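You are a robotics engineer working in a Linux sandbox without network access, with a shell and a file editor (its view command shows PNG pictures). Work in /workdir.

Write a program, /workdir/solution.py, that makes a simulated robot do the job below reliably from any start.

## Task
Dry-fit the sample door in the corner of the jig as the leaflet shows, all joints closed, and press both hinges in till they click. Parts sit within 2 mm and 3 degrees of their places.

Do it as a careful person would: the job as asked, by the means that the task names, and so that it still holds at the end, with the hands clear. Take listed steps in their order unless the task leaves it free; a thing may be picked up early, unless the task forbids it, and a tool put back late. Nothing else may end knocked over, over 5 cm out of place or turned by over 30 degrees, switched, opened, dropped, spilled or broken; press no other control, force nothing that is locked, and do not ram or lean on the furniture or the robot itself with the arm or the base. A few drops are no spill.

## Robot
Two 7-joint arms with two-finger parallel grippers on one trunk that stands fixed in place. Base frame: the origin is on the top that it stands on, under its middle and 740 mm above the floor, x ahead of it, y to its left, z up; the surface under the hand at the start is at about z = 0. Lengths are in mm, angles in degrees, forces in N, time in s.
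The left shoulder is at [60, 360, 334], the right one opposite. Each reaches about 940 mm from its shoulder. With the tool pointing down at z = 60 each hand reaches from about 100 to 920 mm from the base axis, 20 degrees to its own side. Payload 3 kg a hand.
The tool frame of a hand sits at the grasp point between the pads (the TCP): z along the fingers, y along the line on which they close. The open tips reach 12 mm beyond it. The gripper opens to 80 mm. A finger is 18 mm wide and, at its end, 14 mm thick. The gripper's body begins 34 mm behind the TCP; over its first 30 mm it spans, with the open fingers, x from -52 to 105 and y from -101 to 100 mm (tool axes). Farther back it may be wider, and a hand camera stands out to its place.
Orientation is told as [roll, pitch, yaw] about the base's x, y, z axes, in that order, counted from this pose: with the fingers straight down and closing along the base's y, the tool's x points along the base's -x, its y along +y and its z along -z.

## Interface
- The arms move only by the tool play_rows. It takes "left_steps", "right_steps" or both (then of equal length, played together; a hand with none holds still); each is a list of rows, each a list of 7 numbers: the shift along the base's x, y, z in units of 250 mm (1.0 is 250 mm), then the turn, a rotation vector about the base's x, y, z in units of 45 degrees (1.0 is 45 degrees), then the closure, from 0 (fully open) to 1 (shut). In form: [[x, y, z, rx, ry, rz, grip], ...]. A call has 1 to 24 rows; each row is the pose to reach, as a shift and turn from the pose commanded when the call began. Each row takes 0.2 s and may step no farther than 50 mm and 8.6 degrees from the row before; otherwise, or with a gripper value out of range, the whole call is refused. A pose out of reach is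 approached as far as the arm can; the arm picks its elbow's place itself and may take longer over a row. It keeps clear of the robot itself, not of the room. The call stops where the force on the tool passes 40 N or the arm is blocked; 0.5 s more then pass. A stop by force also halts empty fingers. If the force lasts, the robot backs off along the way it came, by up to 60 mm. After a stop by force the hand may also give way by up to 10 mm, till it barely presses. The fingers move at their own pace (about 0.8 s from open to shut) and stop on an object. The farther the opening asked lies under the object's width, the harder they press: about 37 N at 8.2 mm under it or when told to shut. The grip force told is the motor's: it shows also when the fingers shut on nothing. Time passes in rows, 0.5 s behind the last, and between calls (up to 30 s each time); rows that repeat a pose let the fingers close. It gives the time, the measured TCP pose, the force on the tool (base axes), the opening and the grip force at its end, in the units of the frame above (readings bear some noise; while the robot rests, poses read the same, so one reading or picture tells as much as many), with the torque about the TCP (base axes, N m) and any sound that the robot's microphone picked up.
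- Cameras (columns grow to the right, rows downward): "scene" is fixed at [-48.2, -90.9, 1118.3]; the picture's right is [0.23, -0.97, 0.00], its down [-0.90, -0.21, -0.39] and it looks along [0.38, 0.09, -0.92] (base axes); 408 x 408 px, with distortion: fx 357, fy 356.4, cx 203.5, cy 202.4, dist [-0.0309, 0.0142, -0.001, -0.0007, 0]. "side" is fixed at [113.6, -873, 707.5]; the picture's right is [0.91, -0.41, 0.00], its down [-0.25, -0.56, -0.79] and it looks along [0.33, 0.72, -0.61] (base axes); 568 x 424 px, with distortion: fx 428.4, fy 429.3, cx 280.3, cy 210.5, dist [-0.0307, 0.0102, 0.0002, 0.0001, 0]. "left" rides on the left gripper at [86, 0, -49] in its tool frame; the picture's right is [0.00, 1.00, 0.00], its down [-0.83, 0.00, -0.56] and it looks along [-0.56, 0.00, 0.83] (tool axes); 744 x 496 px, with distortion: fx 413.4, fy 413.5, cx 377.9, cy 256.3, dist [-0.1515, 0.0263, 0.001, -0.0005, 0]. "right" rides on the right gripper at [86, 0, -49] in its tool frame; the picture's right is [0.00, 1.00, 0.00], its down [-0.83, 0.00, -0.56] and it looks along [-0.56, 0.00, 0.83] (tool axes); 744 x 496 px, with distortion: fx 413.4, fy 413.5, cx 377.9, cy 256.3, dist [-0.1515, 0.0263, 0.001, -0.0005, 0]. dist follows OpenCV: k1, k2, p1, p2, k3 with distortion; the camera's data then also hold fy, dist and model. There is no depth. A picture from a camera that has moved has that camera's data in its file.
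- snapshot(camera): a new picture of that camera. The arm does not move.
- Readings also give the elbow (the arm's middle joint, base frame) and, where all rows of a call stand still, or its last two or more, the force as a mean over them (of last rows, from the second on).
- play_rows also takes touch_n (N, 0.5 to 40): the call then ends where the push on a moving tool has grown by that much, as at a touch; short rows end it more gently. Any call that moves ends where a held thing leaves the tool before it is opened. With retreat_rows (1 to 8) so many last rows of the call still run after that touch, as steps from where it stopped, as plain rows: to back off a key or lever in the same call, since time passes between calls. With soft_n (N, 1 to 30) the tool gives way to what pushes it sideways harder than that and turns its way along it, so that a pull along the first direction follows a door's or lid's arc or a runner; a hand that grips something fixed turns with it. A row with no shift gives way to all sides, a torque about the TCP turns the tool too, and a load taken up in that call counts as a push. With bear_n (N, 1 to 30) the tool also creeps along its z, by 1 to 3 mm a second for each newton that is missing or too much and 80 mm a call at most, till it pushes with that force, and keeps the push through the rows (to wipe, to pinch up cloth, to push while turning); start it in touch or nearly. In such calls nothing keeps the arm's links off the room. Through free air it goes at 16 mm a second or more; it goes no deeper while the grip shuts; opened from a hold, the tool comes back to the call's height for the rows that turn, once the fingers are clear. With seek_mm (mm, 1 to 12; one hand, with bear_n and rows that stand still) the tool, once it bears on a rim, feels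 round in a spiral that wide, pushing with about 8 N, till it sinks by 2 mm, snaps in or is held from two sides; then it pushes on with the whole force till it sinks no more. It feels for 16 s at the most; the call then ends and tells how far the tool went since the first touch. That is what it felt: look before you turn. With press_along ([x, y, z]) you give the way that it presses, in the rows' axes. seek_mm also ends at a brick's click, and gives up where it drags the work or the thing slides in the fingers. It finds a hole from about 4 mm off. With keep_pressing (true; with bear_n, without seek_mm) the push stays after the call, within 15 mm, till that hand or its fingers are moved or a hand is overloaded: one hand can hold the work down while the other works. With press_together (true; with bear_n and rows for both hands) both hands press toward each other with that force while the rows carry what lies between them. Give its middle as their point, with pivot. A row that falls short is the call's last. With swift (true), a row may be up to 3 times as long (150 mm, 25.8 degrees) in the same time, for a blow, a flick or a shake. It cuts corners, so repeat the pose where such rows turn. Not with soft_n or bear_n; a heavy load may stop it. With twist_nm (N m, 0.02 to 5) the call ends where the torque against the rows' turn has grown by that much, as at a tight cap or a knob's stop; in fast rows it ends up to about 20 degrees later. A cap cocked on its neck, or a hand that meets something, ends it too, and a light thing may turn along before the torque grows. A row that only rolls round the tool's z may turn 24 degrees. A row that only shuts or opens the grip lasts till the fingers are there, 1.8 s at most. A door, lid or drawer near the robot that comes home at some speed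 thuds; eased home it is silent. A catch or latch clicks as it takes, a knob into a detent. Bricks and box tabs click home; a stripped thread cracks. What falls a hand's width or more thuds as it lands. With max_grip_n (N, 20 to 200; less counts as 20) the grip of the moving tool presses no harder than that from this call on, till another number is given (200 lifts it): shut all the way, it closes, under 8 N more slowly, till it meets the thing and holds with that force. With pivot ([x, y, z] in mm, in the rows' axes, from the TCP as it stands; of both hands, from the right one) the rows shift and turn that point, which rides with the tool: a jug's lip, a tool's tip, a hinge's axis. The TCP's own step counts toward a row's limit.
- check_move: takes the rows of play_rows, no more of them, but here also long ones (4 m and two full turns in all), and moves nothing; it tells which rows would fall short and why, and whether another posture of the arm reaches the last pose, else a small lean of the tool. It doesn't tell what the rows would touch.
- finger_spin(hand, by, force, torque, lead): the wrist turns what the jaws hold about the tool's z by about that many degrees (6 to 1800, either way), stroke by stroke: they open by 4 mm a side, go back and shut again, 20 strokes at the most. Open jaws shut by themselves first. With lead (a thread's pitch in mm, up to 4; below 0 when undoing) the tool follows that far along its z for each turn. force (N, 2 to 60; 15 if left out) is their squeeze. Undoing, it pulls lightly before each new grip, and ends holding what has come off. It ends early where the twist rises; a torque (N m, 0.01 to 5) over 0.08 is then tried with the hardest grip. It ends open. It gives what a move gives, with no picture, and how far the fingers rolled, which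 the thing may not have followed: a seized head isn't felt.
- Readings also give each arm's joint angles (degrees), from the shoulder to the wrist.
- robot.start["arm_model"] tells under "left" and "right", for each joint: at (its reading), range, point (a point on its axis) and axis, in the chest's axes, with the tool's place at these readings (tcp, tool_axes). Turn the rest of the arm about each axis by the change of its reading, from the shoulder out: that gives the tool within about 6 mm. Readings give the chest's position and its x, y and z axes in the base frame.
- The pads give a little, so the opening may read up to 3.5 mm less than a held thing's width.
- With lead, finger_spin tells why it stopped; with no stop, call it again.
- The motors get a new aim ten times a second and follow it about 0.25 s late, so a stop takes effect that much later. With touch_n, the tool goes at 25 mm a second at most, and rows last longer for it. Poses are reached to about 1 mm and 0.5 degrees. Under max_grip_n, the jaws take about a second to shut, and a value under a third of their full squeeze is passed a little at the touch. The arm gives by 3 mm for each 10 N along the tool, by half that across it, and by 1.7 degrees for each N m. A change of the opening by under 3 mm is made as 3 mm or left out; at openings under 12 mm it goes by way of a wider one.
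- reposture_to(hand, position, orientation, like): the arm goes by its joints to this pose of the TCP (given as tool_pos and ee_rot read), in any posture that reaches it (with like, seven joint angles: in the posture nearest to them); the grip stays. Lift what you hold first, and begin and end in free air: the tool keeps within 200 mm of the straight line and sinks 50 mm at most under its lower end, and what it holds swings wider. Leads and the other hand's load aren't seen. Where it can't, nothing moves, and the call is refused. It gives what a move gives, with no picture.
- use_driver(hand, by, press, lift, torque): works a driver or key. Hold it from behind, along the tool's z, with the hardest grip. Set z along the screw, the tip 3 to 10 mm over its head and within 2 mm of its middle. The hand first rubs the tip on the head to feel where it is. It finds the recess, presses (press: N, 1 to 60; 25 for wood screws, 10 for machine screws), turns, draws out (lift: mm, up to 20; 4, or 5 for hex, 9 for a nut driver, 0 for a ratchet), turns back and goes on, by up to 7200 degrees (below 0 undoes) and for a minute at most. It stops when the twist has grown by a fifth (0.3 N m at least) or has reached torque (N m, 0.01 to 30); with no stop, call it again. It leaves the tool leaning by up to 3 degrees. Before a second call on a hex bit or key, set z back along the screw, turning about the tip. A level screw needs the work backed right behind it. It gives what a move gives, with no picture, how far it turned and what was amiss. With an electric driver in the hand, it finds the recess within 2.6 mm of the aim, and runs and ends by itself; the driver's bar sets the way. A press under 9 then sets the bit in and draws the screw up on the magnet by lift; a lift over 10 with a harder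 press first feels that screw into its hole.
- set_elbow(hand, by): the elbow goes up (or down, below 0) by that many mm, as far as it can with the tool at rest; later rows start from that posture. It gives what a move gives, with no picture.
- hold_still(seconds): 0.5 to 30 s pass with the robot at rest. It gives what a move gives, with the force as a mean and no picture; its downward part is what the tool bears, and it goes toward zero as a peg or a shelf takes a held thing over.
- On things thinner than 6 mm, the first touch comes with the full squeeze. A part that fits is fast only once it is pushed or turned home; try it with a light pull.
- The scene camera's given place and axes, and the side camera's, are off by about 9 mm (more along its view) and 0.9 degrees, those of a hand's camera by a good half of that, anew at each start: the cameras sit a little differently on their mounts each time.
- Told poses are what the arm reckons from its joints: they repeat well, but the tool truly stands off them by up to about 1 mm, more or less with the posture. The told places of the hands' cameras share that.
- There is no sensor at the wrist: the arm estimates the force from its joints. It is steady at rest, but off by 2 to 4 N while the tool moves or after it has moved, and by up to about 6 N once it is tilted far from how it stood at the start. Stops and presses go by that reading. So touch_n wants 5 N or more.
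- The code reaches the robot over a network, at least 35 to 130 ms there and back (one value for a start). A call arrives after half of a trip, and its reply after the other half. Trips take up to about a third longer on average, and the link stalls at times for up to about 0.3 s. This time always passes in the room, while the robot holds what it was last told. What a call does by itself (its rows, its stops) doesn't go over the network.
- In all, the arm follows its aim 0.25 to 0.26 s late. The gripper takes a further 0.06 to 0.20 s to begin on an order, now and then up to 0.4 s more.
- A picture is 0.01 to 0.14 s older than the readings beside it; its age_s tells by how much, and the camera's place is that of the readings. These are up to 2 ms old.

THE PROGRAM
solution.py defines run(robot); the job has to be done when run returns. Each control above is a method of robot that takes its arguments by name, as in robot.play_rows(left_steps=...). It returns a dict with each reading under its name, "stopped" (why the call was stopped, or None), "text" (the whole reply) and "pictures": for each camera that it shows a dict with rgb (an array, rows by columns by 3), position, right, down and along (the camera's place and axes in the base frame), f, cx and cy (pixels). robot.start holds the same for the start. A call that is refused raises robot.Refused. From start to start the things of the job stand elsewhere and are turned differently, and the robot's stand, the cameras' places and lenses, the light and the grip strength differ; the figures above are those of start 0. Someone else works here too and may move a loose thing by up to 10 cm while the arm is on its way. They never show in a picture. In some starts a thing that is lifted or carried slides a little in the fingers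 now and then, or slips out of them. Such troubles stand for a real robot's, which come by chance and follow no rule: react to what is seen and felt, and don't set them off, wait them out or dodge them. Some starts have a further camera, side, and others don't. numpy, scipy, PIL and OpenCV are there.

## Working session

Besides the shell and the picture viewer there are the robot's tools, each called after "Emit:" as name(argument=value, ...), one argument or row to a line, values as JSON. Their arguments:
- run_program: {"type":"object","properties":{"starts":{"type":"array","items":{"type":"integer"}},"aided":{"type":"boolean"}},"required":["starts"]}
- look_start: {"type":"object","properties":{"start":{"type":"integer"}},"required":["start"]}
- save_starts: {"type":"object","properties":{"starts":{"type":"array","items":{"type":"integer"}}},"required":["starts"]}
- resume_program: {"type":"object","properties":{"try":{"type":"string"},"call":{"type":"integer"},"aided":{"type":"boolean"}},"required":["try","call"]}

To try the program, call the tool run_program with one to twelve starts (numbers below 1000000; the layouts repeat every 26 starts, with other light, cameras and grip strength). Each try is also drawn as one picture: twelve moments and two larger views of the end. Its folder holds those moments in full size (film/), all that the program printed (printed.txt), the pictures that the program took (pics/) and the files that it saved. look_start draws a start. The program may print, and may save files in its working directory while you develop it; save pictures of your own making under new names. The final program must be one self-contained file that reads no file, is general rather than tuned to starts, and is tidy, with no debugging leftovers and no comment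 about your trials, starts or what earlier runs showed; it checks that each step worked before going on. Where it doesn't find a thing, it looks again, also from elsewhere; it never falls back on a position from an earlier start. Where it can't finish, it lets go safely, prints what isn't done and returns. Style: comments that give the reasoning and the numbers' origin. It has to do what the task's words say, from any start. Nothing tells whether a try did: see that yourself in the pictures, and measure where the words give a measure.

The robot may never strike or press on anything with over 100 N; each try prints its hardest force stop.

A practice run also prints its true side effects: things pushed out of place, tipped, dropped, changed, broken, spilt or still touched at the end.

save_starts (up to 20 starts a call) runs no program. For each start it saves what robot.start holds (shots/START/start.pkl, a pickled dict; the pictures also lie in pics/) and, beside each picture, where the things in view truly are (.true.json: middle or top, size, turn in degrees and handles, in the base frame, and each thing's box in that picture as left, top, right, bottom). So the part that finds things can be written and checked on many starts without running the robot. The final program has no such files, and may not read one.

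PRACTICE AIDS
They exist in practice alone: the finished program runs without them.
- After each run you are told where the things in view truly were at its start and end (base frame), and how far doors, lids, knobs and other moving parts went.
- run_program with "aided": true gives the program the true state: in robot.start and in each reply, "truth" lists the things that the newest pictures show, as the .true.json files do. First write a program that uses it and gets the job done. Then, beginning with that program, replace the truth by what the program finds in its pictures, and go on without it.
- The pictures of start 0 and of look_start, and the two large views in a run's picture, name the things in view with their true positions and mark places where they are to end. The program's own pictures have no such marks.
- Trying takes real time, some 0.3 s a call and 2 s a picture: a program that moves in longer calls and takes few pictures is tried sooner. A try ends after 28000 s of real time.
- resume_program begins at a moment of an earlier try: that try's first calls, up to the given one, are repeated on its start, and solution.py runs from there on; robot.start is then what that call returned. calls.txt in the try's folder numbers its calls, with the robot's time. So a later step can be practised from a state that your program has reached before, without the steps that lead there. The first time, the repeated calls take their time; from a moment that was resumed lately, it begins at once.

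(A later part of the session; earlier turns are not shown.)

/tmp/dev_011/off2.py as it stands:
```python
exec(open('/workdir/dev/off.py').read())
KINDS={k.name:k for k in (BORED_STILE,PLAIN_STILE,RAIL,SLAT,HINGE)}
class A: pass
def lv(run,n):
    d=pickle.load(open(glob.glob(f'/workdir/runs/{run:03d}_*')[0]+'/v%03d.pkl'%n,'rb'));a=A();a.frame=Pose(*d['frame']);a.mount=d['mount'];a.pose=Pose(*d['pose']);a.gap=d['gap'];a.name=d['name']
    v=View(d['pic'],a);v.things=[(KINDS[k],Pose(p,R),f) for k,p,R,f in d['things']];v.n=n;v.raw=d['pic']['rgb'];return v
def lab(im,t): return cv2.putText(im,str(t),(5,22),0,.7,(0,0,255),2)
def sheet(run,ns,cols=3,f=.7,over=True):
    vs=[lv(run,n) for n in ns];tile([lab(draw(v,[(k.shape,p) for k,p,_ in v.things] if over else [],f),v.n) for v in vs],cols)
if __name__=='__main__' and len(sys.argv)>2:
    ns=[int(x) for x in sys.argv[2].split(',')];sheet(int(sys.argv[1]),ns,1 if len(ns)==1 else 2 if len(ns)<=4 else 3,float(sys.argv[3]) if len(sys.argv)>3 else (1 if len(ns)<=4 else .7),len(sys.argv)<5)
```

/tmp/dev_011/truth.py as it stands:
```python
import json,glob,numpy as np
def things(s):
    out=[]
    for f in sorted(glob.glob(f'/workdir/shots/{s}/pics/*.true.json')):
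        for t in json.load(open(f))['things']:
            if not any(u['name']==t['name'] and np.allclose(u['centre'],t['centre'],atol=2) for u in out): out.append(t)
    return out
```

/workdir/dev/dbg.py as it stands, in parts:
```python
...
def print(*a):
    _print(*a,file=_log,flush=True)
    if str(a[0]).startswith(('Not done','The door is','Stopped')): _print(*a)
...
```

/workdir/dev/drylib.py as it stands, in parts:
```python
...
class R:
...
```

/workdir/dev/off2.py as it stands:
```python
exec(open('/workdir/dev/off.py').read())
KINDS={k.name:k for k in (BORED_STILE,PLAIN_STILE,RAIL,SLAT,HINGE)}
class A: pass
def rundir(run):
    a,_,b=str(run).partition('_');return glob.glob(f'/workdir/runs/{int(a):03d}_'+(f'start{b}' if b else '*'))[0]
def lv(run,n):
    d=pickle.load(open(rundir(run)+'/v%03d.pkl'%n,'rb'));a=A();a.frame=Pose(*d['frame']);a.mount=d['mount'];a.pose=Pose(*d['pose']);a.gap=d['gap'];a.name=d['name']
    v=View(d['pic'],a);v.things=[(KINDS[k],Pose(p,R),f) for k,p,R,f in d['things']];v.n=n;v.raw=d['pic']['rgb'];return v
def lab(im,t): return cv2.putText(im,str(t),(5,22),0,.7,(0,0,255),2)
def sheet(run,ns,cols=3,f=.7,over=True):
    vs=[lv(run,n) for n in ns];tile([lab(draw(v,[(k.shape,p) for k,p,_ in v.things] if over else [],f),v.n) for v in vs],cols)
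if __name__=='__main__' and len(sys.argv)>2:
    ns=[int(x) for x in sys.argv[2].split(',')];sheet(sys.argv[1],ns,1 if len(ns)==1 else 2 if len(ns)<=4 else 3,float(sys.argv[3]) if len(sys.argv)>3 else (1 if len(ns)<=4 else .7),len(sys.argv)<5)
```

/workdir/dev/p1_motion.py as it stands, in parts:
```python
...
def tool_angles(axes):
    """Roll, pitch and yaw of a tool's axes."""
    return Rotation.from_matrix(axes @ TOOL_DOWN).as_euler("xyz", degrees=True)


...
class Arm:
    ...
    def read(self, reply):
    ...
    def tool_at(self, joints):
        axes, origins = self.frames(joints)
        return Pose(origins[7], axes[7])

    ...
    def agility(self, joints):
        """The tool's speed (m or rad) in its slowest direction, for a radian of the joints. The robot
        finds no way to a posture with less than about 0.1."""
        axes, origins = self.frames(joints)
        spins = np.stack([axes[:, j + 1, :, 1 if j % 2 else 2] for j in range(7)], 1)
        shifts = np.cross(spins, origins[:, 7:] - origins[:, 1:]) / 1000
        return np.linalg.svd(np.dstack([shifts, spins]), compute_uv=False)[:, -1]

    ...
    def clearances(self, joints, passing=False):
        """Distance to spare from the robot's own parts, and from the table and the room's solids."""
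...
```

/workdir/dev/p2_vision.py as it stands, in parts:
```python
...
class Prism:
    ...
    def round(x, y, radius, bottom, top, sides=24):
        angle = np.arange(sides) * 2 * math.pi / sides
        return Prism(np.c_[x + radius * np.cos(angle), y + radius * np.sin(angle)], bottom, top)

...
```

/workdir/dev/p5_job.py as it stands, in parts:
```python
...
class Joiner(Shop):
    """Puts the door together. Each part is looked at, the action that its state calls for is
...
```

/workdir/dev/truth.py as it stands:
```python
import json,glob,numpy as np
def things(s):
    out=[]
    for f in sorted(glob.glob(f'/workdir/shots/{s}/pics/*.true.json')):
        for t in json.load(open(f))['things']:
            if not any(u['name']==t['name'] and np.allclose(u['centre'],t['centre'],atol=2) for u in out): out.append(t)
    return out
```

```bash
cd /workdir && sed -n 58,76p runs/041_start178/log.txt | cut -c1-200; grep -c REFUSED runs/0{38,39,41}*/log.txt | grep -v ":0"; grep -h REFUSED runs/0{38,39,41}*/log.txt | grep -v "\[75, 1, -60" | cut -c1-190 | head -30
```

```text
  OTHER POSTURE l [2, -2, -17, 166, -145, -15, 75] [-15, -2, -1, 166, -143, -16, 73]
  REFUSED l [75, 1, -60, 156, -104, -11, 4] [99, -15, -80, 161, -75, 9, -34] own -2 room 155 it found no way there; nothing moved
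  REFUSED l [75, 1, -60, 156, -104, -11, 4] [112, -30, -91, 164, -48, 28, -69] own -3 room 119 it found no way there; nothing moved
  REFUSED l [75, 1, -60, 156, -104, -11, 4] [137, -22, -101, 156, -28, 29, -97] own 63 room 119 it found no way there; nothing moved
  REFUSED l [75, 1, -60, 156, -104, -11, 4] [115, -4, -72, 150, 1, 32, -123] own 125 room 151 it found no way there; nothing moved
  REFUSED l [75, 1, -60, 156, -104, -11, 4] [94, 13, -43, 144, 31, 36, -149] own 80 room 119 it found no way there; nothing moved
  REFUSED l [75, 1, -60, 156, -104, -11, 4] [71, 18, -18, 133, 23, 38, -145] own 76 room 72 it found no way there; nothing moved
  REFUSED l [75, 1, -60, 156, -104, -11, 4] [65, 4, -41, 152, -72, 7, -37] own 73 room 128 it found no way there; nothing moved
  REFUSED l [75, 1, -60, 156, -104, -11, 4] [55, 7, -23, 147, -39, 26, -77] own 132 room 102 it found no way there; nothing moved
  REFUSED l [75, 1, -60, 156, -104, -11, 4] [45, 9, -5, 142, -7, 44, -117] own 138 room 108 it found no way there; nothing moved
  REFUSED l [75, 1, -60, 156, -104, -11, 4] [48, 17, 5, 134, 11, 36, -137] own 110 room 72 it found no way there; nothing moved
  REFUSED l [75, 1, -60, 156, -104, -11, 4] [59, 7, -29, 148, -73, 5, -35] own 100 room 135 it found no way there; nothing moved
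  REFUSED l [75, 1, -60, 156, -104, -11, 4] [43, 13, 2, 140, -42, 21, -74] own 129 room 113 it found no way there; nothing moved
  REFUSED l [75, 1, -60, 156, -104, -11, 4] [27, 20, 33, 131, -11, 36, -112] own 113 room 86 it found no way there; nothing moved
  REFUSED l [75, 1, -60, 156, -104, -11, 4] [54, 8, -25, 146, -85, 3, -32] own 103 room 129 it found no way there; nothing moved
  REFUSED l [75, 1, -60, 156, -104, -11, 4] [32, 15, 10, 136, -67, 18, -68] own 145 room 106 it found no way there; nothing moved
  REFUSED l [75, 1, -60, 156, -104, -11, 4] [10, 22, 45, 127, -48, 32, -104] own 150 room 101 it found no way there; nothing moved
  REFUSED l [75, 1, -60, 156, -104, -11, 4] [44, 12, -15, 139, -63, 4, -37] own 139 room 91 it found no way there; nothing moved
  REFUSED l [75, 1, -60, 156, -104, -11, 4] [12, 24, 30, 123, -22, 20, -77] own 193 room 56 it found no way there; nothing moved
runs/038_start159/log.txt:5
runs/038_start162/log.txt:8
runs/038_start163/log.txt:2
runs/039_start171/log.txt:11
runs/039_start176/log.txt:14
runs/041_start178/log.txt:21
  REFUSED l [63, 4, -82, 152, -112, -10, -81] [75, -19, -82, 157, -89, 23, -85] own 12 room 101 it found no way there; nothing moved
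  REFUSED l [63, 4, -82, 152, -112, -10, -81] [89, -27, -80, 156, -81, 45, -61] own 21 room 115 it found no way there; nothing moved
  REFUSED l [63, 4, -82, 152, -112, -10, -81] [94, -33, -84, 152, -95, 25, -43] own 37 room 121 it found no way there; nothing moved
  REFUSED l [63, 4, -82, 152, -112, -10, -81] [125, -70, -86, 153, -78, 60, -5] own 38 room 187 it found no way there; nothing moved
  REFUSED l [63, 4, -82, 152, -112, -10, -81] [136, -84, -84, 155, -73, 110, 23] own 26 room 162 it found no way there; nothing moved
  REFUSED l [2, -4, -104, 133, -10, 60, 12] [-5, 0, -61, 125, -26, 43, -21] own 200 room 318 it found no way there; nothing moved
  REFUSED l [2, -4, -104, 133, -10, 60, 12] [-14, 4, -15, 117, -42, 27, -54] own 202 room 131 it found no way there; nothing moved
  REFUSED l [2, -4, -104, 133, -10, 60, 12] [-24, 7, 31, 110, -58, 10, -87] own 206 room 116 it found no way there; nothing moved
  REFUSED l [2, -4, -104, 133, -10, 60, 12] [-34, 11, 77, 102, -74, -6, -120] own 203 room 275 it found no way there; nothing moved
  REFUSED l [2, -4, -104, 133, -10, 60, 12] [-44, 14, 123, 94, -90, -23, -152] own 23 room 361 it found no way there; nothing moved
  REFUSED l [2, -4, -104, 133, -10, 60, 12] [-11, -7, -57, 133, -45, 50, -12] own 161 room 278 it found no way there; nothing moved
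  REFUSED l [2, -4, -104, 133, -10, 60, 12] [-25, -10, -11, 134, -79, 41, -35] own 149 room 251 it found no way there; nothing moved
  REFUSED l [2, -4, -104, 133, -10, 60, 12] [-39, -12, 35, 134, -114, 32, -59] own 153 room 86 it found no way there; nothing moved
  REFUSED l [-46, 4, 59, 144, -10, 106, -69] [-69, 43, 111, 119, -32, 147, -75] own 155 room 240 it found no way there; nothing moved
  REFUSED l [-46, 4, 59, 144, -10, 106, -69] [-57, 55, 102, 138, -53, 114, -28] own 103 room 178 it found no way there; nothing moved
  REFUSED l [3, 17, 54, 148, 128, -30, -60] [-16, -3, 78, 152, 84, -5, -13] own 40 room 183 it found no way there; nothing moved
  REFUSED l [3, 17, 54, 148, 128, -30, -60] [-37, -22, 103, 157, 39, 19, 35] own 9 room 124 it found no way there; nothing moved
  REFUSED l [3, 17, 54, 148, 128, -30, -60] [0, -2, 65, 147, 1, 23, 65] own 35 room 208 it found no way there; nothing moved
  REFUSED l [3, 17, 54, 148, 128, -30, -60] [37, 18, 26, 137, -38, 27, 95] own 81 room 118 it found no way there; nothing moved
  REFUSED l [3, 17, 54, 148, 128, -30, -60] [28, 15, 32, 146, 83, -13, -16] own 97 room 120 it found no way there; nothing moved
  REFUSED l [3, 17, 54, 148, 128, -30, -60] [52, 13, 11, 145, 38, 3, 29] own 83 room 127 it found no way there; nothing moved
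  REFUSED l [3, 17, 54, 148, 128, -30, -60] [77, 12, -11, 144, -6, 20, 74] own 31 room 133 it found no way there; nothing moved
  REFUSED l [3, 17, 54, 148, 128, -30, -60] [19, 16, 40, 144, 85, -13, -21] own 97 room 122 it found no way there; nothing moved
  REFUSED l [3, 17, 54, 148, 128, -30, -60] [35, 16, 26, 141, 42, 3, 17] own 119 room 128 it found no way there; nothing moved
  REFUSED l [3, 17, 54, 148, 128, -30, -60] [51, 16, 11, 138, -1, 19, 56] own 70 room 137 it found no way there; nothing moved
  REFUSED l [3, 17, 54, 148, 128, -30, -60] [58, 16, 5, 138, -26, 24, 87] own 61 room 118 it found no way there; nothing moved
  REFUSED l [-136, -18, 133, 145, -129, -30, 54] [-113, 29, 112, 150, -109, 18, 11] own 53 room 85 it found no way there; nothing moved
  REFUSED l [-136, -18, 133, 145, -129, -30, 54] [-83, 75, 83, 156, -84, 65, -37] own 16 room 88 it found no way there; nothing moved
  REFUSED l [-136, -18, 133, 145, -129, -30, 54] [-67, 72, 83, 150, -78, 65, -57] own 50 room 90 it found no way there; nothing moved
  REFUSED l [-136, -18, 133, 145, -129, -30, 54] [-50, 56, 80, 145, -64, 54, -77] own 78 room 86 it found no way there; nothing moved
```

```bash
cd /workdir && cat > /tmp/a1.py <<'EOF'
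import sys;sys.argv=['x','0']
exec(open('/workdir/dev/drylib.py').read())
r=R();j=Joiner(r);a=j.arms[0]
for q in ([75,1,-60,156,-104,-11,4],[63,4,-82,152,-112,-10,-81],[2,-4,-104,133,-10,60,12],[3,17,54,148,128,-30,-60],[-136,-18,133,145,-129,-30,54],[-46,4,59,144,-10,106,-69],[-15,-2,-1,166,-143,-16,73],[128,-40,-117,154,-124,23,3]):
    q=np.array(q,float);print(q,a.agility(q[None]),a.clearances(q[None]),a.tool_at(q).p.round(),tool_angles(a.tool_at(q).R).round())
print(a.low,a.high)
EOF
python3 /tmp/a1.py; for r in 038_start159 039_start171 039_start176; do grep -n -A3 REFUSED runs/$r/log.txt | grep -v REFUSED | cut -c1-150; done; grep -n -B3 -m1 REFUSED runs/041_start178/log.txt | cut -c1-150
```

```text
[  75.    1.  -60.  156. -104.  -11.    4.] [0.01] (array([27.99]), array([146.47])) [377. 151. 145.] [  22.   -5. -118.]
[  63.    4.  -82.  152. -112.  -10.  -81.] [0.02] (array([44.78]), array([168.18])) [454. 388. 150.] [  -1.   24. -177.]
[   2.   -4. -104.  133.  -10.   60.   12.] [0.05] (array([184.89]), array([242.84])) [-51. 805. 219.] [  6.  13. 108.]
[  3.  17.  54. 148. 128. -30. -60.] [0.08] (array([81.34]), array([122.68])) [306. 160. 110.] [  1. -10.  17.]
[-136.  -18.  133.  145. -129.  -30.   54.] [0.09] (array([99.36]), array([119.01])) [382. 278. 107.] [  1. -10. -78.]
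[-46.   4.  59. 144. -10. 106. -69.] [0.11] (array([54.62]), array([152.85])) [272. 345. 227.] [ -71.   22. -104.]
[ -15.   -2.   -1.  166. -143.  -16.   73.] [0.05] (array([31.26]), array([119.38])) [272. 332. 107.] [ -0. -10. -55.]
[ 128.  -40. -117.  154. -124.   23.    3.] [0.13] (array([57.57]), array([62.39])) [371. 145.  61.] [  22.   -6. -120.]
[-164.  -99. -164.    6. -164.  -33. -209.] [164.  99. 164. 174. 164. 179. 119.]
99-t808 plain stile offset [29.6, 10.94, 0.0] yaw -0.30  t0.0
100- > slide [0. 0.]
101-t835 plain stile offset [-0.58, 0.38, 0.0] yaw -0.09  t0.0
72-t601 second rail offset [23.87, 25.62, 0.0] yaw 0.22  t0.0
73- > slide [0. 0.]
74-t622 second rail offset [0.11, 0.22, 0.0] yaw 0.13  t0.0
93-t692 second rail offset [22.21, 25.65, 0.0] yaw 0.15  t0.0
94- > slide [0. 0.]
95-t713 second rail offset [0.2, 0.83, 0.0] yaw -0.11  t0.0
56-  OTHER POSTURE l [-78, 3, 14, 161, -146, -16, 71] [-60, 2, -5, 162, -142, -17, 66]
57-  glide cost 47.9
58-  OTHER POSTURE l [2, -2, -17, 166, -145, -15, 75] [-15, -2, -1, 166, -143, -16, 73]
59:  REFUSED l [75, 1, -60, 156, -104, -11, 4] [99, -15, -80, 161, -75, 9, -34] own -2 room 155 it found no way there; nothing moved
```

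```bash
cd /workdir && sed -n '101,106p;158,175p' runs/041_start183/log.txt | cut -c1-150 | grep -v "^ > push"; sed -n '89,94p' runs/041_start182/log.txt | cut -c1-150; echo; sed -n '13,19p' runs/041_start174/log.txt | cut -c1-170; sed -n '80,86p' runs/041_start180/log.txt | cut -c1-170; sed -n '54,59p' runs/041_start182/log.txt | cut -c1-170
```

```text
 > press_in
  gap0 l t864 aim [105.2 290.7 101.2] d [-0.5  0.2  0.4] F [-0.8  0.8  1.4] gap 18.0 J [44, 28, 12, 117, -10, 35, -2]  
  best line_up [88] [22.2 63.1 36.6] y90.6 t0.2 moved [ -1.1   0.  -22.2] s0.78 w0.25 k0.80
  fit line_up [88] [23.  63.1 31. ] y90.0 t0.0 moved [0. 0. 0.] s0.00 w0.00 k63.25 
  TROUBLE the hinge and its bores are not clearly seen
  gap0 l t871 aim [ 11.3  63.1 117.7] d [0.3 0.1 0. ] F [-0.6 -0.1 -0.1] gap 17.1 J [33, 14, -1, 137, 1, 29, 31]  
  HEARD snap t1087 [ 2.4 -5.2 21.1]
  move l t1087 aim [ 13.  244.1  79.6] d [-1.8  0.1 10. ] F [ 2.4 -5.2 21.1] gap 18.0 J [53, 32, -7, 112, 6, 36, 42]  
t1093 REVIEW (-0.7 1.7 -0.0) (0.0 -0.0 -0.1) (0.0 0.0 0.0) (0.0 0.0 0.0) (0.0 0.0 0.0) (0.0 0.0 0.0) (-0.0 0.6 -0.1) (-0.1 0.5 -0.0)
  TROUBLE no arm reaches there
t1095 REVIEW (-0.5 1.7 -0.0) (0.0 0.2 0.0) (0.0 0.0 0.0) (0.0 0.0 0.0) (0.0 0.0 0.0) (0.0 0.0 0.0) (-0.0 0.6 -0.1) (0.1 0.7 0.0)
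  TROUBLE no arm reaches there
t1097 REVIEW (-1.0 1.3 -0.1) (0.0 -0.7 -0.1) (0.0 0.0 0.0) (0.0 0.0 0.0) (0.0 0.0 0.0) (0.0 0.0 0.0) (-0.0 0.4 -0.1) (0.3 0.2 -0.1)
  TROUBLE no arm reaches there
t1099 REVIEW (-0.6 1.5 -0.1) (0.0 -0.2 -0.0) (0.0 0.0 0.0) (0.0 0.0 0.0) (0.0 0.0 0.0) (0.0 0.0 0.0) (-0.0 0.4 -0.1) (0.3 0.4 -0.0)
  TROUBLE no arm reaches there
t1106 REVIEW (0.5 1.7 0.1) (0.0 0.4 -0.0) (0.0 0.0 0.0) (0.0 0.0 0.0) (0.0 0.0 0.0) (0.0 0.0 0.0) (0.0 0.4 -0.0) (0.8 0.7 -0.1)
  TROUBLE no arm reaches there
t1112 REVIEW (-0.5 0.5 -0.0) (0.0 -0.9 0.0) (0.0 0.0 0.0) (0.0 0.0 0.0) (0.0 0.0 0.0) (0.0 0.0 0.0) (0.0 -0.0 -0.1) (0.5 -0.1 -0.0)
  fit measure [81] [149.8  24.   42.5] y177.7 t0.2 moved [-0.  0. -0.] s0.86 w0.38 k1.22 
  gap0 r t795 aim [149.3  12.3 101.2] d [-0.3 -0.   0.3] F [ 1.1  1.1 -0.1] gap 17.9 J [49, 21, 8, 129, -6, 30, -26]  
  best line_up [82] [22.  62.9 42.7] y90.3 t0.6 moved [ -0.    0.  -16.4] s0.91 w0.84 k0.45
  fit line_up [82] [22.2 62.7 31. ] y90.1 t0.0 moved [0. 0. 0.] s0.00 w0.00 k63.25 
  TROUBLE the hinge and its bores are not clearly seen
  gap0 r t804 aim [ 10.5  62.7 117.7] d [-0.1 -0.1 -0.2] F [ 0.7  1.9 -0.1] gap 17.5 J [51, 26, -8, 118, 6, 37, 40]  

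 found hinge [-184.4  471.4   17.2] y75.1 t107.5
t115 bored stile offset [154.44, -232.91, -12.0] yaw -86.02  t0.0
 > lay
  move r t132 aim [181.1 -81.   31.3] d [ 0.1 -1.4  0. ] F [-0.6  1.6  0.1] gap 64.9 J [54, 45, 14, 101, -16, 36, 73] stopped in row 3 (right hand): the force on the tool
  TROUBLE the fingers met something on their way down
  best measure [22] [186.5 -73.6  19. ] y3.7 t0.0 moved [5.4 7.4 0. ] s0.04 w0.00 k3.54
  fit measure [22] [189.7 -73.2  20.5] y4.1 t1.1 moved [3.2 0.5 1.5] s0.05 w0.00 k63.25 
 groove plain stile [ 120.3 -165.2   19. ] y179.9 t0.0 True
t670 plain stile offset [-108.24, -317.66, -12.0] yaw -90.05  t0.0
 > lay
  move r t693 aim [ 118.2 -166.2   31.2] d [-0.3 -0.7  0. ] F [-0.1 -0.8  3.3] gap 64.9 J [62, 62, 4, 66, -5, 52, 67] stopped in row 3 (right hand): the force on the tool
  TROUBLE the fingers met something on their way down
  best measure [75] [ 108.9 -166.1   19. ] y179.9 t0.0 moved [-9.2  0.   0. ] s0.01 w0.00 k63.25
  fit measure [75] [ 107.8 -166.2   18.3] y-179.7 t0.5 moved [-1.1 -0.  -0.7] s0.03 w0.00 k63.25 
t513 second rail offset [132.0, -562.74, -12.0] yaw 173.82  t0.0
 > lay
  move l t526 aim [ 261.1 -286.1   32.6] d [-0.  -0.3  0. ] F [-0.2 -0.8  3.6] gap 65.0 J [-28, 22, 32, 160, 134, -16, 43] stopped in row 3 (left hand): the force on the 
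  TROUBLE the fingers met something on their way down
  best measure [57] [ 261.7 -276.5   19. ] y173.7 t0.0 moved [0.5 9.6 0. ] s0.49 w0.00 k63.25
  fit measure [57] [ 261.7 -276.2   18.3] y174.0 t0.6 moved [ 0.   0.3 -0.7] s0.49 w0.00 k63.25 
```

```bash
cd /workdir; wc -l dev/p*.py; cat dev/build.sh; cat dev/ed.py; diff -r dev/old41 dev --brief | head
```

```text
    17 dev/p0_head.py
   465 dev/p1_motion.py
   348 dev/p2_vision.py
    98 dev/p3_things.py
   428 dev/p4_shop.py
   658 dev/p5_job.py
  2014 total
#!/bin/bash
# usage: build.sh [extra files...]
cd /workdir/dev; cat p[0-9]_*.py "$@" > ../solution.py; python3 -m py_compile ../solution.py && wc -l ../solution.py
path=None
def edit(p):
    global s,path
    if path: open(path,'w').write(s)
    path=p and '/workdir/dev/'+p
    if p: s=open(path).read()
def rep(a,b):
    global s
    assert s.count(a)==1,(a,s.count(a));s=s.replace(a,b)
def between(a,b,new):
    global s
    i=s.index(a);j=s.index(b,i) if b else len(s);s=s[:i]+new+s[j:]
Only in dev: build.sh
Only in dev: calib0.py
Only in dev: dbg.py
Only in dev: dry.py
Only in dev: drylib.py
Only in dev: ed.py
Only in dev: explib.py
Only in dev: he0_left.npy
Only in dev: he0_right.npy
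Only in dev: kin0.py
```

```bash
cd /workdir; cat dev/p0_head.py dev/p1_motion.py
```

```text
import itertools
import math

import cv2
import numpy as np
from scipy.ndimage import map_coordinates
from scipy.optimize import least_squares
from scipy.spatial.transform import Rotation


class Trouble(Exception):
    """A step did not go as planned; whoever catches it looks again or gives up."""


class OutOfReach(Trouble):
    """No arm has a posture for what was asked; nothing has moved."""


# ---------------------------------------------------------------------------------------------
# Rotations
# ---------------------------------------------------------------------------------------------

def turn(axis, degrees):
    """Rotation matrix (or a stack of them) about x, y or z (0, 1, 2)."""
    cos, sin = np.cos(np.radians(degrees)), np.sin(np.radians(degrees))
    i, j = (axis + 1) % 3, (axis + 2) % 3
    out = np.zeros(np.shape(degrees) + (3, 3))
    out[..., axis, axis] = 1
    out[..., i, i] = out[..., j, j] = cos
    out[..., j, i], out[..., i, j] = sin, -sin
    return out


def apply(rot, vec):
    return np.einsum("...ij,...j->...i", rot, vec)


def vec(*values):
    return np.array(values, float)


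def wrap(degrees, period=360.0):
    return (degrees + period / 2) % period - period / 2


UP = vec(0, 0, 1)
TOOL_DOWN = np.diag([-1.0, 1.0, -1.0])      # the tool's axes at roll = pitch = yaw = 0


def tool_axes(yaw, pitch=0.0, roll=0.0):
    """The fingers close across the heading `yaw` and the camera looks along it. A positive
    pitch leans the wrist forward along the heading."""
    return turn(2, yaw) @ turn(1, pitch) @ turn(0, roll) @ TOOL_DOWN


def tool_angles(axes):
    """Roll, pitch and yaw of a tool's axes."""
    return Rotation.from_matrix(axes @ TOOL_DOWN).as_euler("xyz", degrees=True)


class Pose:
    """A rigid placement: origin `p` and axes `R` (columns) in a parent frame."""

    def __init__(self, p, R):
        self.p, self.R = np.array(p, float), np.array(R, float)

    @staticmethod
    def flat(x, y, z, yaw):
        return Pose((x, y, z), turn(2, yaw))

    def __call__(self, points):
        return np.asarray(points, float) @ self.R.T + self.p

    def __mul__(self, other):
        return Pose(self(other.p), self.R @ other.R)

    def inverse(self):
        return Pose(-self.R.T @ self.p, self.R.T)

    def shifted(self, by):
        return Pose(self.p + by, self.R)

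    @property
    def yaw(self):
        return math.degrees(math.atan2(self.R[1, 0], self.R[0, 0]))


def above(pose, height):
    return pose.shifted(UP * height)


# ---------------------------------------------------------------------------------------------
# Arms
# ---------------------------------------------------------------------------------------------

# Link vectors with all joints at zero (arm straight up), worked out from robot.start["arm_model"]:
# shoulder to elbow, elbow to wrist, wrist to TCP. The joints turn about z, y, z, y, z, y, z.
UPPER_ARM, FOREARM, HAND = vec(82.5, 0, 316), vec(-82.5, 0, 384), vec(-88, 0, 207)
TIP = 12.0                                  # the finger tips lie this far beyond the TCP
FINGER_WIDTH, FINGER_THICK = 18.0, 14.0
FULL_GAP = 80.0
FINGER_TIPS = vec(*[(0, y, TIP) for y in range(-54, 55, 27)])      # at any opening

# Balls that cover an arm: (link, x, y, z, radius). Links 0 to 3 count from the shoulder, 4 from
# the elbow, 5 from the wrist, 7 from the TCP. The hand's come from the robot's description.
BALLS = np.array([
    (0, 0, 0, -270, 80), (0, -70, 0, -270, 80), (0, 0, 0, -180, 60), (0, 0, 0, -110, 60),
    (1, 0, 62, 0, 72), (1, 0, -62, 0, 72), (1, 0, 0, 0, 60), (2, 0, 0, 90, 60),
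    (2, 0, 0, 160, 58), (2, 0, 0, 230, 58), (3, 82, 55, 316, 58), (3, 82, -55, 316, 58),
    (4, -82, 0, 100, 58), (4, -82, 0, 170, 56), (5, 0, 70, -130, 35), (5, 0, -70, -130, 35),
    (5, 0, 70, -70, 40), (5, 0, -70, -70, 40), (5, 0, 60, 0, 52), (5, 0, -60, 0, 52),
    (7, 0, 0, -235, 48), (7, 0, 0, -185, 48), (7, 0, 0, -130, 50), (7, 0, 70, -66, 33),
    (7, 0, -70, -66, 33), (7, 0, 25, -66, 33), (7, 0, -25, -66, 33), (7, 86, 0, -52, 24),
    (7, 55, 0, -85, 18), (7, -32, 0, -60, 24), (7, -48, -48, -135, 30), (7, 0, 95, -115, 12),
    (7, 0, 46, -14, 12), (7, 0, -46, -14, 12)], float)
BALL_LINK, BALL_AT, BALL_RADIUS = BALLS[:, 0].astype(int), BALLS[:, 1:4], BALLS[:, 4]
FINGER_BALLS = 2                            # the last two: they are meant to come near things
OWN_MARGIN = 34.0                           # the robot refuses a posture with less between the balls
# The camera post stands on the base's origin, with a thicker foot.
POST = np.array([(10, 0, 60, 75)] + [(0, 0, z, 40) for z in range(150, 900, 60)], float)

# The outer parts lie only some 30 mm from the table's edges; this is 100 mm in (jig's frame).
WELL_INSIDE = vec(-140, -240), vec(400, 700)


def with_tips(load):
    return FINGER_TIPS if load is None else np.vstack([load, FINGER_TIPS])


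class Room:
    """What the arms have to keep off. The robot avoids only itself."""

    def __init__(self):
        self.solids = {}                    # name: convex body as (outward normals, offsets)

    def set_box(self, name, pose, low, high, cuts=()):
        """A box in the frame `pose`, less the half spaces `cuts` (normal, point on the plane)."""
        faces = [(-axis, low) for axis in np.eye(3)] + [(axis, high) for axis in np.eye(3)]
        faces += list(cuts)
        normals = np.array([pose.R @ n / np.linalg.norm(n) for n, _ in faces])
        self.solids[name] = normals, (normals * pose([at for _, at in faces])).sum(1)

    def distance(self, points, passing):
        """The solid named "target" is what the hand goes for or holds: it counts only for an empty
        hand in `passing`."""
        out = np.full(points.shape[:-1], 500.0)
        for name, (normals, offsets) in self.solids.items():
            if passing or name != "target":
                out = np.minimum(out, (points @ normals.T - offsets).max(-1))
        return out


class Arm:
    """One arm. Long moves go through planned joint postures, since many parts lie so near a
    shoulder that only a folded wrist reaches them; short ones are straight rows. Poses count in
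    `frame`, which is the base's until the arm has seen the jig and the jig's from then on."""

    def __init__(self, robot, name, room):
        self.robot, self.name, self.room = robot, name, room
        self.side = 1 if name == "left" else -1
        self.shoulder = vec(60, 360 * self.side, 334)
        self.signs = vec(-self.side, 1, -self.side, 1, -self.side, 1, -self.side)
        self.low, self.high = np.array(robot.start["arm_model"][name]["range"], float).T
        self.other = None
        self.shunned = np.zeros((0, 7))     # postures that the robot has refused to go to
        self.frame = Pose.flat(0, 0, 0, 0)
        self.mount = np.zeros(6)            # the hand camera's error of seat, see View
        self.clicked = False
        self.read(robot.start)
        self.aim = self.pose
        self.parked = self.joints           # where this arm waits while the other one moves
        self.closure = float(np.clip(1 - self.gap / FULL_GAP, 0, 1))

    def read(self, reply):
        roll, pitch, yaw = reply[self.name + "_ee_rot"]
        self.pose = self.frame.inverse() * Pose(reply[self.name + "_tool_pos"], tool_axes(yaw, pitch, roll))
        self.joints = np.array(reply[self.name + "_joint angles"], float)
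        self.force = np.array(reply[self.name + "_ft_force"], float) @ self.frame.R
        self.gap = reply[self.name + "_finger_gap"]
        self.clicked |= any(sound in str(reply.get("heard")) for sound in ("snap", "click"))
        self.reply = reply

    def shift_frame(self, to):
        self.frame, self.aim = self.frame * to, to.inverse() * self.aim
        self.read(self.reply)

    # -- kinematics ---------------------------------------------------------------------------

    def frames(self, joints):
        """Axes and origins of the links 0 to 7 for a stack of postures."""
        angles = joints * self.signs
        axes = [np.broadcast_to(np.eye(3), joints.shape[:-1] + (3, 3))]
        for j in range(7):
            axes.append(axes[-1] @ turn(1 if j % 2 else 2, angles[..., j]))
        shoulder = self.shoulder + 0 * joints[..., :3]
        elbow = shoulder + axes[3] @ UPPER_ARM
        wrist = elbow + axes[4] @ FOREARM
        origins = [shoulder] * 4 + [elbow, wrist, wrist, wrist + axes[6] @ HAND]
        return np.stack(axes, -3), np.stack(origins, -2)

    def tool_at(self, joints):
        axes, origins = self.frames(joints)
        return Pose(origins[7], axes[7])

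    def balls(self, joints):
        axes, origins = self.frames(joints)
        return origins[..., BALL_LINK, :] + apply(axes[..., BALL_LINK, :, :], BALL_AT)

    def obstacles(self):
        """Balls (x, y, z, radius) round the post and the other arm, from which the robot wants more room."""
        return np.vstack([POST, np.c_[self.other.balls(self.other.parked), BALL_RADIUS + 25]])

    def agility(self, joints):
        """The tool's speed (m or rad) in its slowest direction, for a radian of the joints. The robot
        finds no way to a posture with less than about 0.1."""
        axes, origins = self.frames(joints)
        spins = np.stack([axes[:, j + 1, :, 1 if j % 2 else 2] for j in range(7)], 1)
        shifts = np.cross(spins, origins[:, 7:] - origins[:, 1:]) / 1000
        return np.linalg.svd(np.dstack([shifts, spins]), compute_uv=False)[:, -1]

    def postures(self, pose):
        """All postures that give a pose, NaN where there is none. The last joint is stepped
        through its range; it fixes the wrist point, and the rest follows in closed form, with
        two choices at the wrist and two at the shoulder. A row keeps its meaning between poses."""
        pose = self.frame * pose
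        q7 = np.arange(self.low[6] + 4, self.high[6] - 3, 4.0) * self.signs[6]
        axes6 = pose.R @ turn(2, -q7)
        reach = pose.p - axes6 @ HAND - self.shoulder
        upper, fore = np.linalg.norm(UPPER_ARM), np.linalg.norm(FOREARM)
        kink = math.asin(UPPER_ARM[0] / upper) - math.asin(FOREARM[0] / fore)
        found = []
        with np.errstate(invalid="ignore", divide="ignore"):
            q4 = np.degrees(kink + np.arccos(((reach ** 2).sum(1) - upper ** 2 - fore ** 2)
                                             / (2 * upper * fore)))
            in4 = turn(1, -q4) @ UPPER_ARM + FOREARM
            in6 = apply(axes6.transpose(0, 2, 1), reach)
            spread = np.arccos(in4[:, 2] / np.hypot(in6[:, 0], in6[:, 2]))
            for wrist in (1, -1):
                q6 = wrap(np.degrees(np.arctan2(-in6[:, 0], in6[:, 2]) + wrist * spread) - 90) + 90
                in5 = apply(turn(1, q6), in6)
                q5 = np.degrees(np.arctan2(-in5[:, 1] / in4[:, 0], in5[:, 0] / in4[:, 0]))
                m = axes6 @ turn(1, -q6) @ turn(2, -q5) @ turn(1, -q4)
                for s in (1, -1):
                    first = np.c_[np.arctan2(s * m[:, 1, 2], s * m[:, 0, 2]),
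                                  s * np.arccos(m[:, 2, 2]),
                                  np.arctan2(s * m[:, 2, 1], -s * m[:, 2, 0])]
                    found.append(np.c_[np.degrees(first), q4, q5, q6, q7] * self.signs)
        return np.vstack(found)

    def clearances(self, joints, passing=False):
        """Distance to spare from the robot's own parts, and from the table and the room's solids."""
        balls = self.balls(joints)
        near, far, moving = BALL_LINK <= 2, BALL_LINK >= 5, BALL_LINK >= 2
        own = np.linalg.norm(balls[:, near, None] - balls[:, None, far], axis=-1)
        own = (own - BALL_RADIUS[near, None] - BALL_RADIUS[far]).min((1, 2))
        fixed = self.obstacles()
        rest = np.linalg.norm(balls[:, moving, None] - fixed[:, :3], axis=-1)
        rest = (rest - BALL_RADIUS[moving, None] - fixed[:, 3]).min((1, 2))
        room = self.room.distance(balls[:, moving], passing) - BALL_RADIUS[moving]
        table = (balls[:, moving, 2] - BALL_RADIUS[moving])[:, :-FINGER_BALLS]
        return np.minimum(own, rest + 10) - OWN_MARGIN, np.minimum(room.min(1), table.min(1))

    def strain(self, joints):
        """How awkward postures are: near a joint's end, a collision or a dead point; inf if impossible."""
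        margin = np.minimum(joints - self.low, self.high - joints).min(1)
        out = np.full(len(joints), np.inf)
        ok = margin > 2.5
        if ok.any():
            own, room = self.clearances(joints[ok])
            cost = (np.maximum(0, 1 - margin[ok] / 16) ** 2 * 12 + np.maximum(0, 5 - margin[ok]) * 3
                    + np.maximum(0, 1 - own / 25) ** 2 * 12
                    + np.maximum(0, 1 - room / 25) ** 2 * 10
                    + np.maximum(0, 1 - self.agility(joints[ok]) / 0.15) ** 2 * 15
                    + (np.abs(joints[ok, None] - self.shunned).max(2) < 15).sum(1) * 8)
            out[ok] = np.where((own > -5) & (room > 3), cost, np.inf)
        return out

    def choices(self, poses):
        """Postures for the first of some nearby poses from which rows reach the others too,
        as (costs, postures), best first."""
        stack = np.stack([self.postures(pose) for pose in poses])
        swing = np.abs(stack - stack[0]).max((0, 2))
        inside = ((stack > self.low) & (stack < self.high)).all((0, 2)) & (swing < 70)
        if not inside.any():
            return np.zeros(0), np.zeros((0, 7))
        stack, swing = stack[:, inside], swing[inside]
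        first = stack[0]
        cost = np.max([self.strain(joints) for joints in stack], 0)
        # An upright elbow and an unfolded wrist leave rows the most freedom.
        cost += (first[:, 2] / 70) ** 2 + (first[:, 4] / 110) ** 2 + (swing / 50) ** 2
        cost += np.abs(first - self.joints).max(1) / 200
        order = np.argsort(cost)[:np.isfinite(cost).sum()]
        return cost[order], first[order]

    def cost(self, poses):
        costs, _ = self.choices(poses)
        return costs[0] if len(costs) else np.inf

    # -- long moves ---------------------------------------------------------------------------

    def leg_costs(self, starts, ends, floor, load, steps=14):
        """Costs of straight joint moves. Finger tips and `load` (points in tool axes, or None) stay
        above `floor`. A load is best kept low and well inside the table's edges, in case it slips."""
        share = np.linspace(0, 1, steps)[None, :, None]
        joints = (starts[:, None] * (1 - share) + ends[:, None] * share).reshape(-1, 7)
        own, room = self.clearances(joints, load is None)
        axes, origins = self.frames(joints)
        points = origins[:, 7, None] + with_tips(load) @ axes[:, 7].transpose(0, 2, 1)
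        height, risk = points[..., 2].min(1), np.zeros(len(joints))
        room = np.minimum(room, self.room.distance(points, load is None).min(1))
        if load is not None:
            # The arm's own foot gets 18 mm extra, for a rail's tenons and for the path's own play.
            foot = np.c_[self.balls(self.joints), BALL_RADIUS + 18][BALL_LINK == 0]
            fixed = np.vstack([self.obstacles(), foot])
            apart = np.linalg.norm(points[:, :, None] - fixed[:, :3], axis=-1) - fixed[:, 3]
            room = np.minimum(room, apart.min((1, 2)))
            place = self.frame.inverse()(origins[:, 7])[:, :2]
            risk = height / 60 + np.abs(place - np.clip(place, *WELL_INSIDE)).sum(1) / 20
        own, room, height, risk = (v.reshape(len(starts), steps) for v in (own, room, height, risk))
        risk += np.maximum(0, 1 - own / 20) ** 2 * 8 + np.maximum(0, 1 - room / 30) ** 2 * 12
        # The balls are generous, so a move may begin inside one; it must not get any deeper.
        free = ((own.min(1) >= np.minimum(0, own[:, [0, -1]].min(1)) - 2)
                & (room.min(1) >= np.minimum(2, room[:, 0])) & (height.min(1) >= floor))
        return np.where(free, np.abs(ends - starts).max(1) / 100 + risk.mean(1), np.inf)

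    def route(self, goal, floor, load, tries):
        """Postures to pass on the way to `goal`: none, or up to two drawn at random."""
        start = self.joints
        direct = self.leg_costs(start[None], goal[None], floor, load, 40)[0]
        rng = np.random.default_rng(tries)
        if tries == 0 and np.isfinite(direct) and load is None:
            return [goal]
        best, way = (direct if tries == 0 else np.inf), [goal]
        for scatter in (8, 20, 40):
            share = rng.uniform(0, 1, (160, 1))
            vias = start + share * (goal - start) + rng.normal(0, scatter, (160, 7))
            vias = np.clip(vias, self.low + 5, self.high - 5)
            out = self.leg_costs(np.tile(start, (160, 1)), vias, floor, load) + self.strain(vias)
            back = self.leg_costs(vias, np.tile(goal, (160, 1)), floor, load) + self.strain(vias)
            options = [((out[i] + back[i]) * 0.7, [vias[i]]) for i in range(160)]
            if not np.isfinite(out + back).any():
                pairs = list(itertools.product(np.argsort(out)[:12], np.argsort(back)[:12]))
                middle = self.leg_costs(*(vias[list(k)] for k in zip(*pairs)), floor, load)
                options = [(out[i] + m + back[j], [vias[i], vias[j]])
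                           for (i, j), m in zip(pairs, middle)]
            for cost, stops in sorted(options, key=lambda option: option[0])[:5]:
                chain = np.array([start, *stops, goal])
                if cost < best and np.isfinite(self.leg_costs(chain[:-1], chain[1:], floor, load, 40)).all():
                    best, way = cost, stops + [goal]
            if np.isfinite(best):
                return way
        return None

    def easiest_chain(self, layers):
        """One posture from each of a series of `choices`, with small steps between them, as
        (cost, postures). The ends count in full, those passed on the way by a fifth."""
        if not all(len(costs) for costs, _ in layers):
            return np.inf, None
        total, trail = layers[0][0], []
        for (_, before), (costs, postures) in zip(layers, layers[1:]):
            through = total[:, None] + (np.abs(before[:, None] - postures).max(2) / 40) ** 3
            trail.append(through.argmin(0))
            total = through.min(0) + costs * (1 if len(trail) == len(layers) - 1 else 0.2)
        picks = [total.argmin()]
        for back in trail[::-1]:
            picks.append(back[picks[-1]])
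        return total.min(), np.array([postures[k] for (_, postures), k in zip(layers, picks[::-1])])

    def glide(self, start, end, first, last, floor, load):
        """Postures that take a load from one pose to another just above `floor`, and what that costs
        beyond the best of `first` and `last`, the choices at the two ends. The way is straight, or
        bows toward the table's middle, upward or round the leaflet. The hand turns either way round,
        mostly in mid-course."""
        best = np.inf, None
        if not (len(first[0]) and len(last[0])):
            return best
        angles, change = tool_angles(start.R), wrap(tool_angles(end.R) - tool_angles(start.R))
        spins = [change] + [change - UP * 360 * np.sign(change[2])] * int(abs(change[2]) > 90)
        ways = np.sign([sum(WELL_INSIDE)[0] - start.p[0] - end.p[0], start.p[1] - end.p[1], 1])
        bows = vec((0, 0, 0), (130, 0, 0), (65, 0, 110), (260, 0, 0), (150, 460, 0)) * ways
        for bow, spin in itertools.product(bows, spins):
            count = math.ceil(max(np.linalg.norm([end.p - start.p, bow]) / 75, np.abs(spin).max() / 20))
            layers = [first]
            for share in np.arange(1, count) / count:
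                pose = Pose(start.p + (end.p - start.p) * share + 2 * bow * share * (1 - share),
                            tool_axes(*(angles + spin * share ** 2 * (3 - 2 * share))[::-1]))
                layers.append(self.choices([above(pose, max(0, floor + 14 - pose(load)[:, 2].min()))]))
                if not len(layers[-1][0]):
                    break
            cost, chain = self.easiest_chain(layers + [last])
            cost -= first[0][0] + last[0][0]
            if cost < best[0]:
                # Between two postures the load sags a little.
                cost += self.leg_costs(chain[:-1], chain[1:], floor - 4, load).mean()
                best = min(best, (cost, chain), key=lambda pair: pair[0])
            if best[0] < 5:
                break
        return best

    def follow(self, way, floor, load):
        """Go through some postures; False if the robot refuses. The path is sent in short pieces,
        so that the robot has no room to choose a way of its own. One that it refuses is left out
        if the way to the next is free."""
        stops, refused = [self.joints], False
        for stop in way:
            stops += list(np.linspace(stops[-1], stop, 2 + int(np.abs(stop - stops[-1]).max() / 50))[1:])
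        for stop in stops[1:]:
            if refused and np.isinf(self.leg_costs(self.joints[None], stop[None], floor, load, 40)[0]):
                break
            try:
                self.reposture(stop)
                refused = False
            except self.robot.Refused:
                self.shunned, refused = np.vstack([self.shunned, stop]), True
        return not refused

    def travel(self, poses, floor=45.0, load=None, like=None):
        """Go to the first of `poses`, in a posture that suits the others too, or else in `like`."""
        for tries in range(5):
            goals = self.choices(poses)[1] if like is None or tries > 1 else [like]
            if not len(goals):
                break
            lowest = min(floor, *(pose(with_tips(load))[:, 2].min() - 3 for pose in (self.pose, poses[0])))
            way = self.route(goals[0], lowest, load, tries)
            if way and self.follow(way, lowest, load):
                return
            if not way and tries:
                self.shunned = np.vstack([self.shunned, goals[0]])
        raise Trouble(f"the {self.name} arm finds no way to {poses[0].p.round()}")

    def reposture(self, joints):
        pose = self.tool_at(joints)
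        reply = self.robot.reposture_to(hand=self.name, position=pose.p.tolist(),
                                        orientation=tool_angles(pose.R).tolist(), like=joints.tolist())
        self.read(reply)
        self.aim = self.pose if reply["stopped"] else self.frame.inverse() * pose
        if reply["stopped"]:
            raise Trouble(f"the {self.name} arm was stopped: {reply['stopped']}")

    # -- short moves --------------------------------------------------------------------------

    def play(self, rows, **options):
        rows = [(np.reshape(row, (2, 3)) @ self.frame.R.T).ravel().tolist() + [self.closure] for row in rows]
        try:
            self.read(self.robot.play_rows(**{self.name + "_steps": rows}, **options))
        except self.robot.Refused as refusal:
            return f"refused: {refusal}"
        return self.reply["stopped"]

    def move(self, goal, step=20.0, settle=0, **options):
        """A straight move, `step` mm a row, then `settle` rows at rest. Returns why it was
        stopped, or None."""
        while True:
            shift = goal.p - self.aim.p
            twist = Rotation.from_matrix(goal.R @ self.aim.R.T).as_rotvec(degrees=True)
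            total = max(1, math.ceil(max(np.linalg.norm(shift) / step, np.linalg.norm(twist) / 6)))
            count = min(total, 24 - settle)
            rows = [np.r_[shift / 250, twist / 45] * k / total for k in range(1, count + 1)]
            stopped = self.play(rows + [rows[-1]] * (settle if count == total else 0), **options)
            share = count / total
            if stopped:                     # the commanded pose is then as far on as the tool got
                share = (self.pose.p - self.aim.p) @ shift / max(shift @ shift, 1e-6)
            part = Rotation.from_rotvec(twist * np.clip(share, 0, 1), degrees=True).as_matrix()
            self.aim = Pose(self.aim.p + shift * share, part @ self.aim.R)
            if not stopped and "short" in self.reply["text"]:
                stopped = "out of reach"
            if stopped and "row's line" not in stopped:
                self.aim = self.pose
            if stopped or count == total:
                return stopped

    def go(self, goal, step=20.0, **options):
        """A straight move through what should be free air."""
        stopped = self.move(goal, step, **options)
        if stopped:
            raise Trouble(f"the {self.name} hand was stopped near {self.pose.p.round()}: {stopped}")

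    def set_gap(self, gap, **options):
        self.closure = float(np.clip(1 - gap / FULL_GAP, 0, 1))
        if self.play([np.zeros(6)] * 2, **options):
            self.aim = self.pose
```

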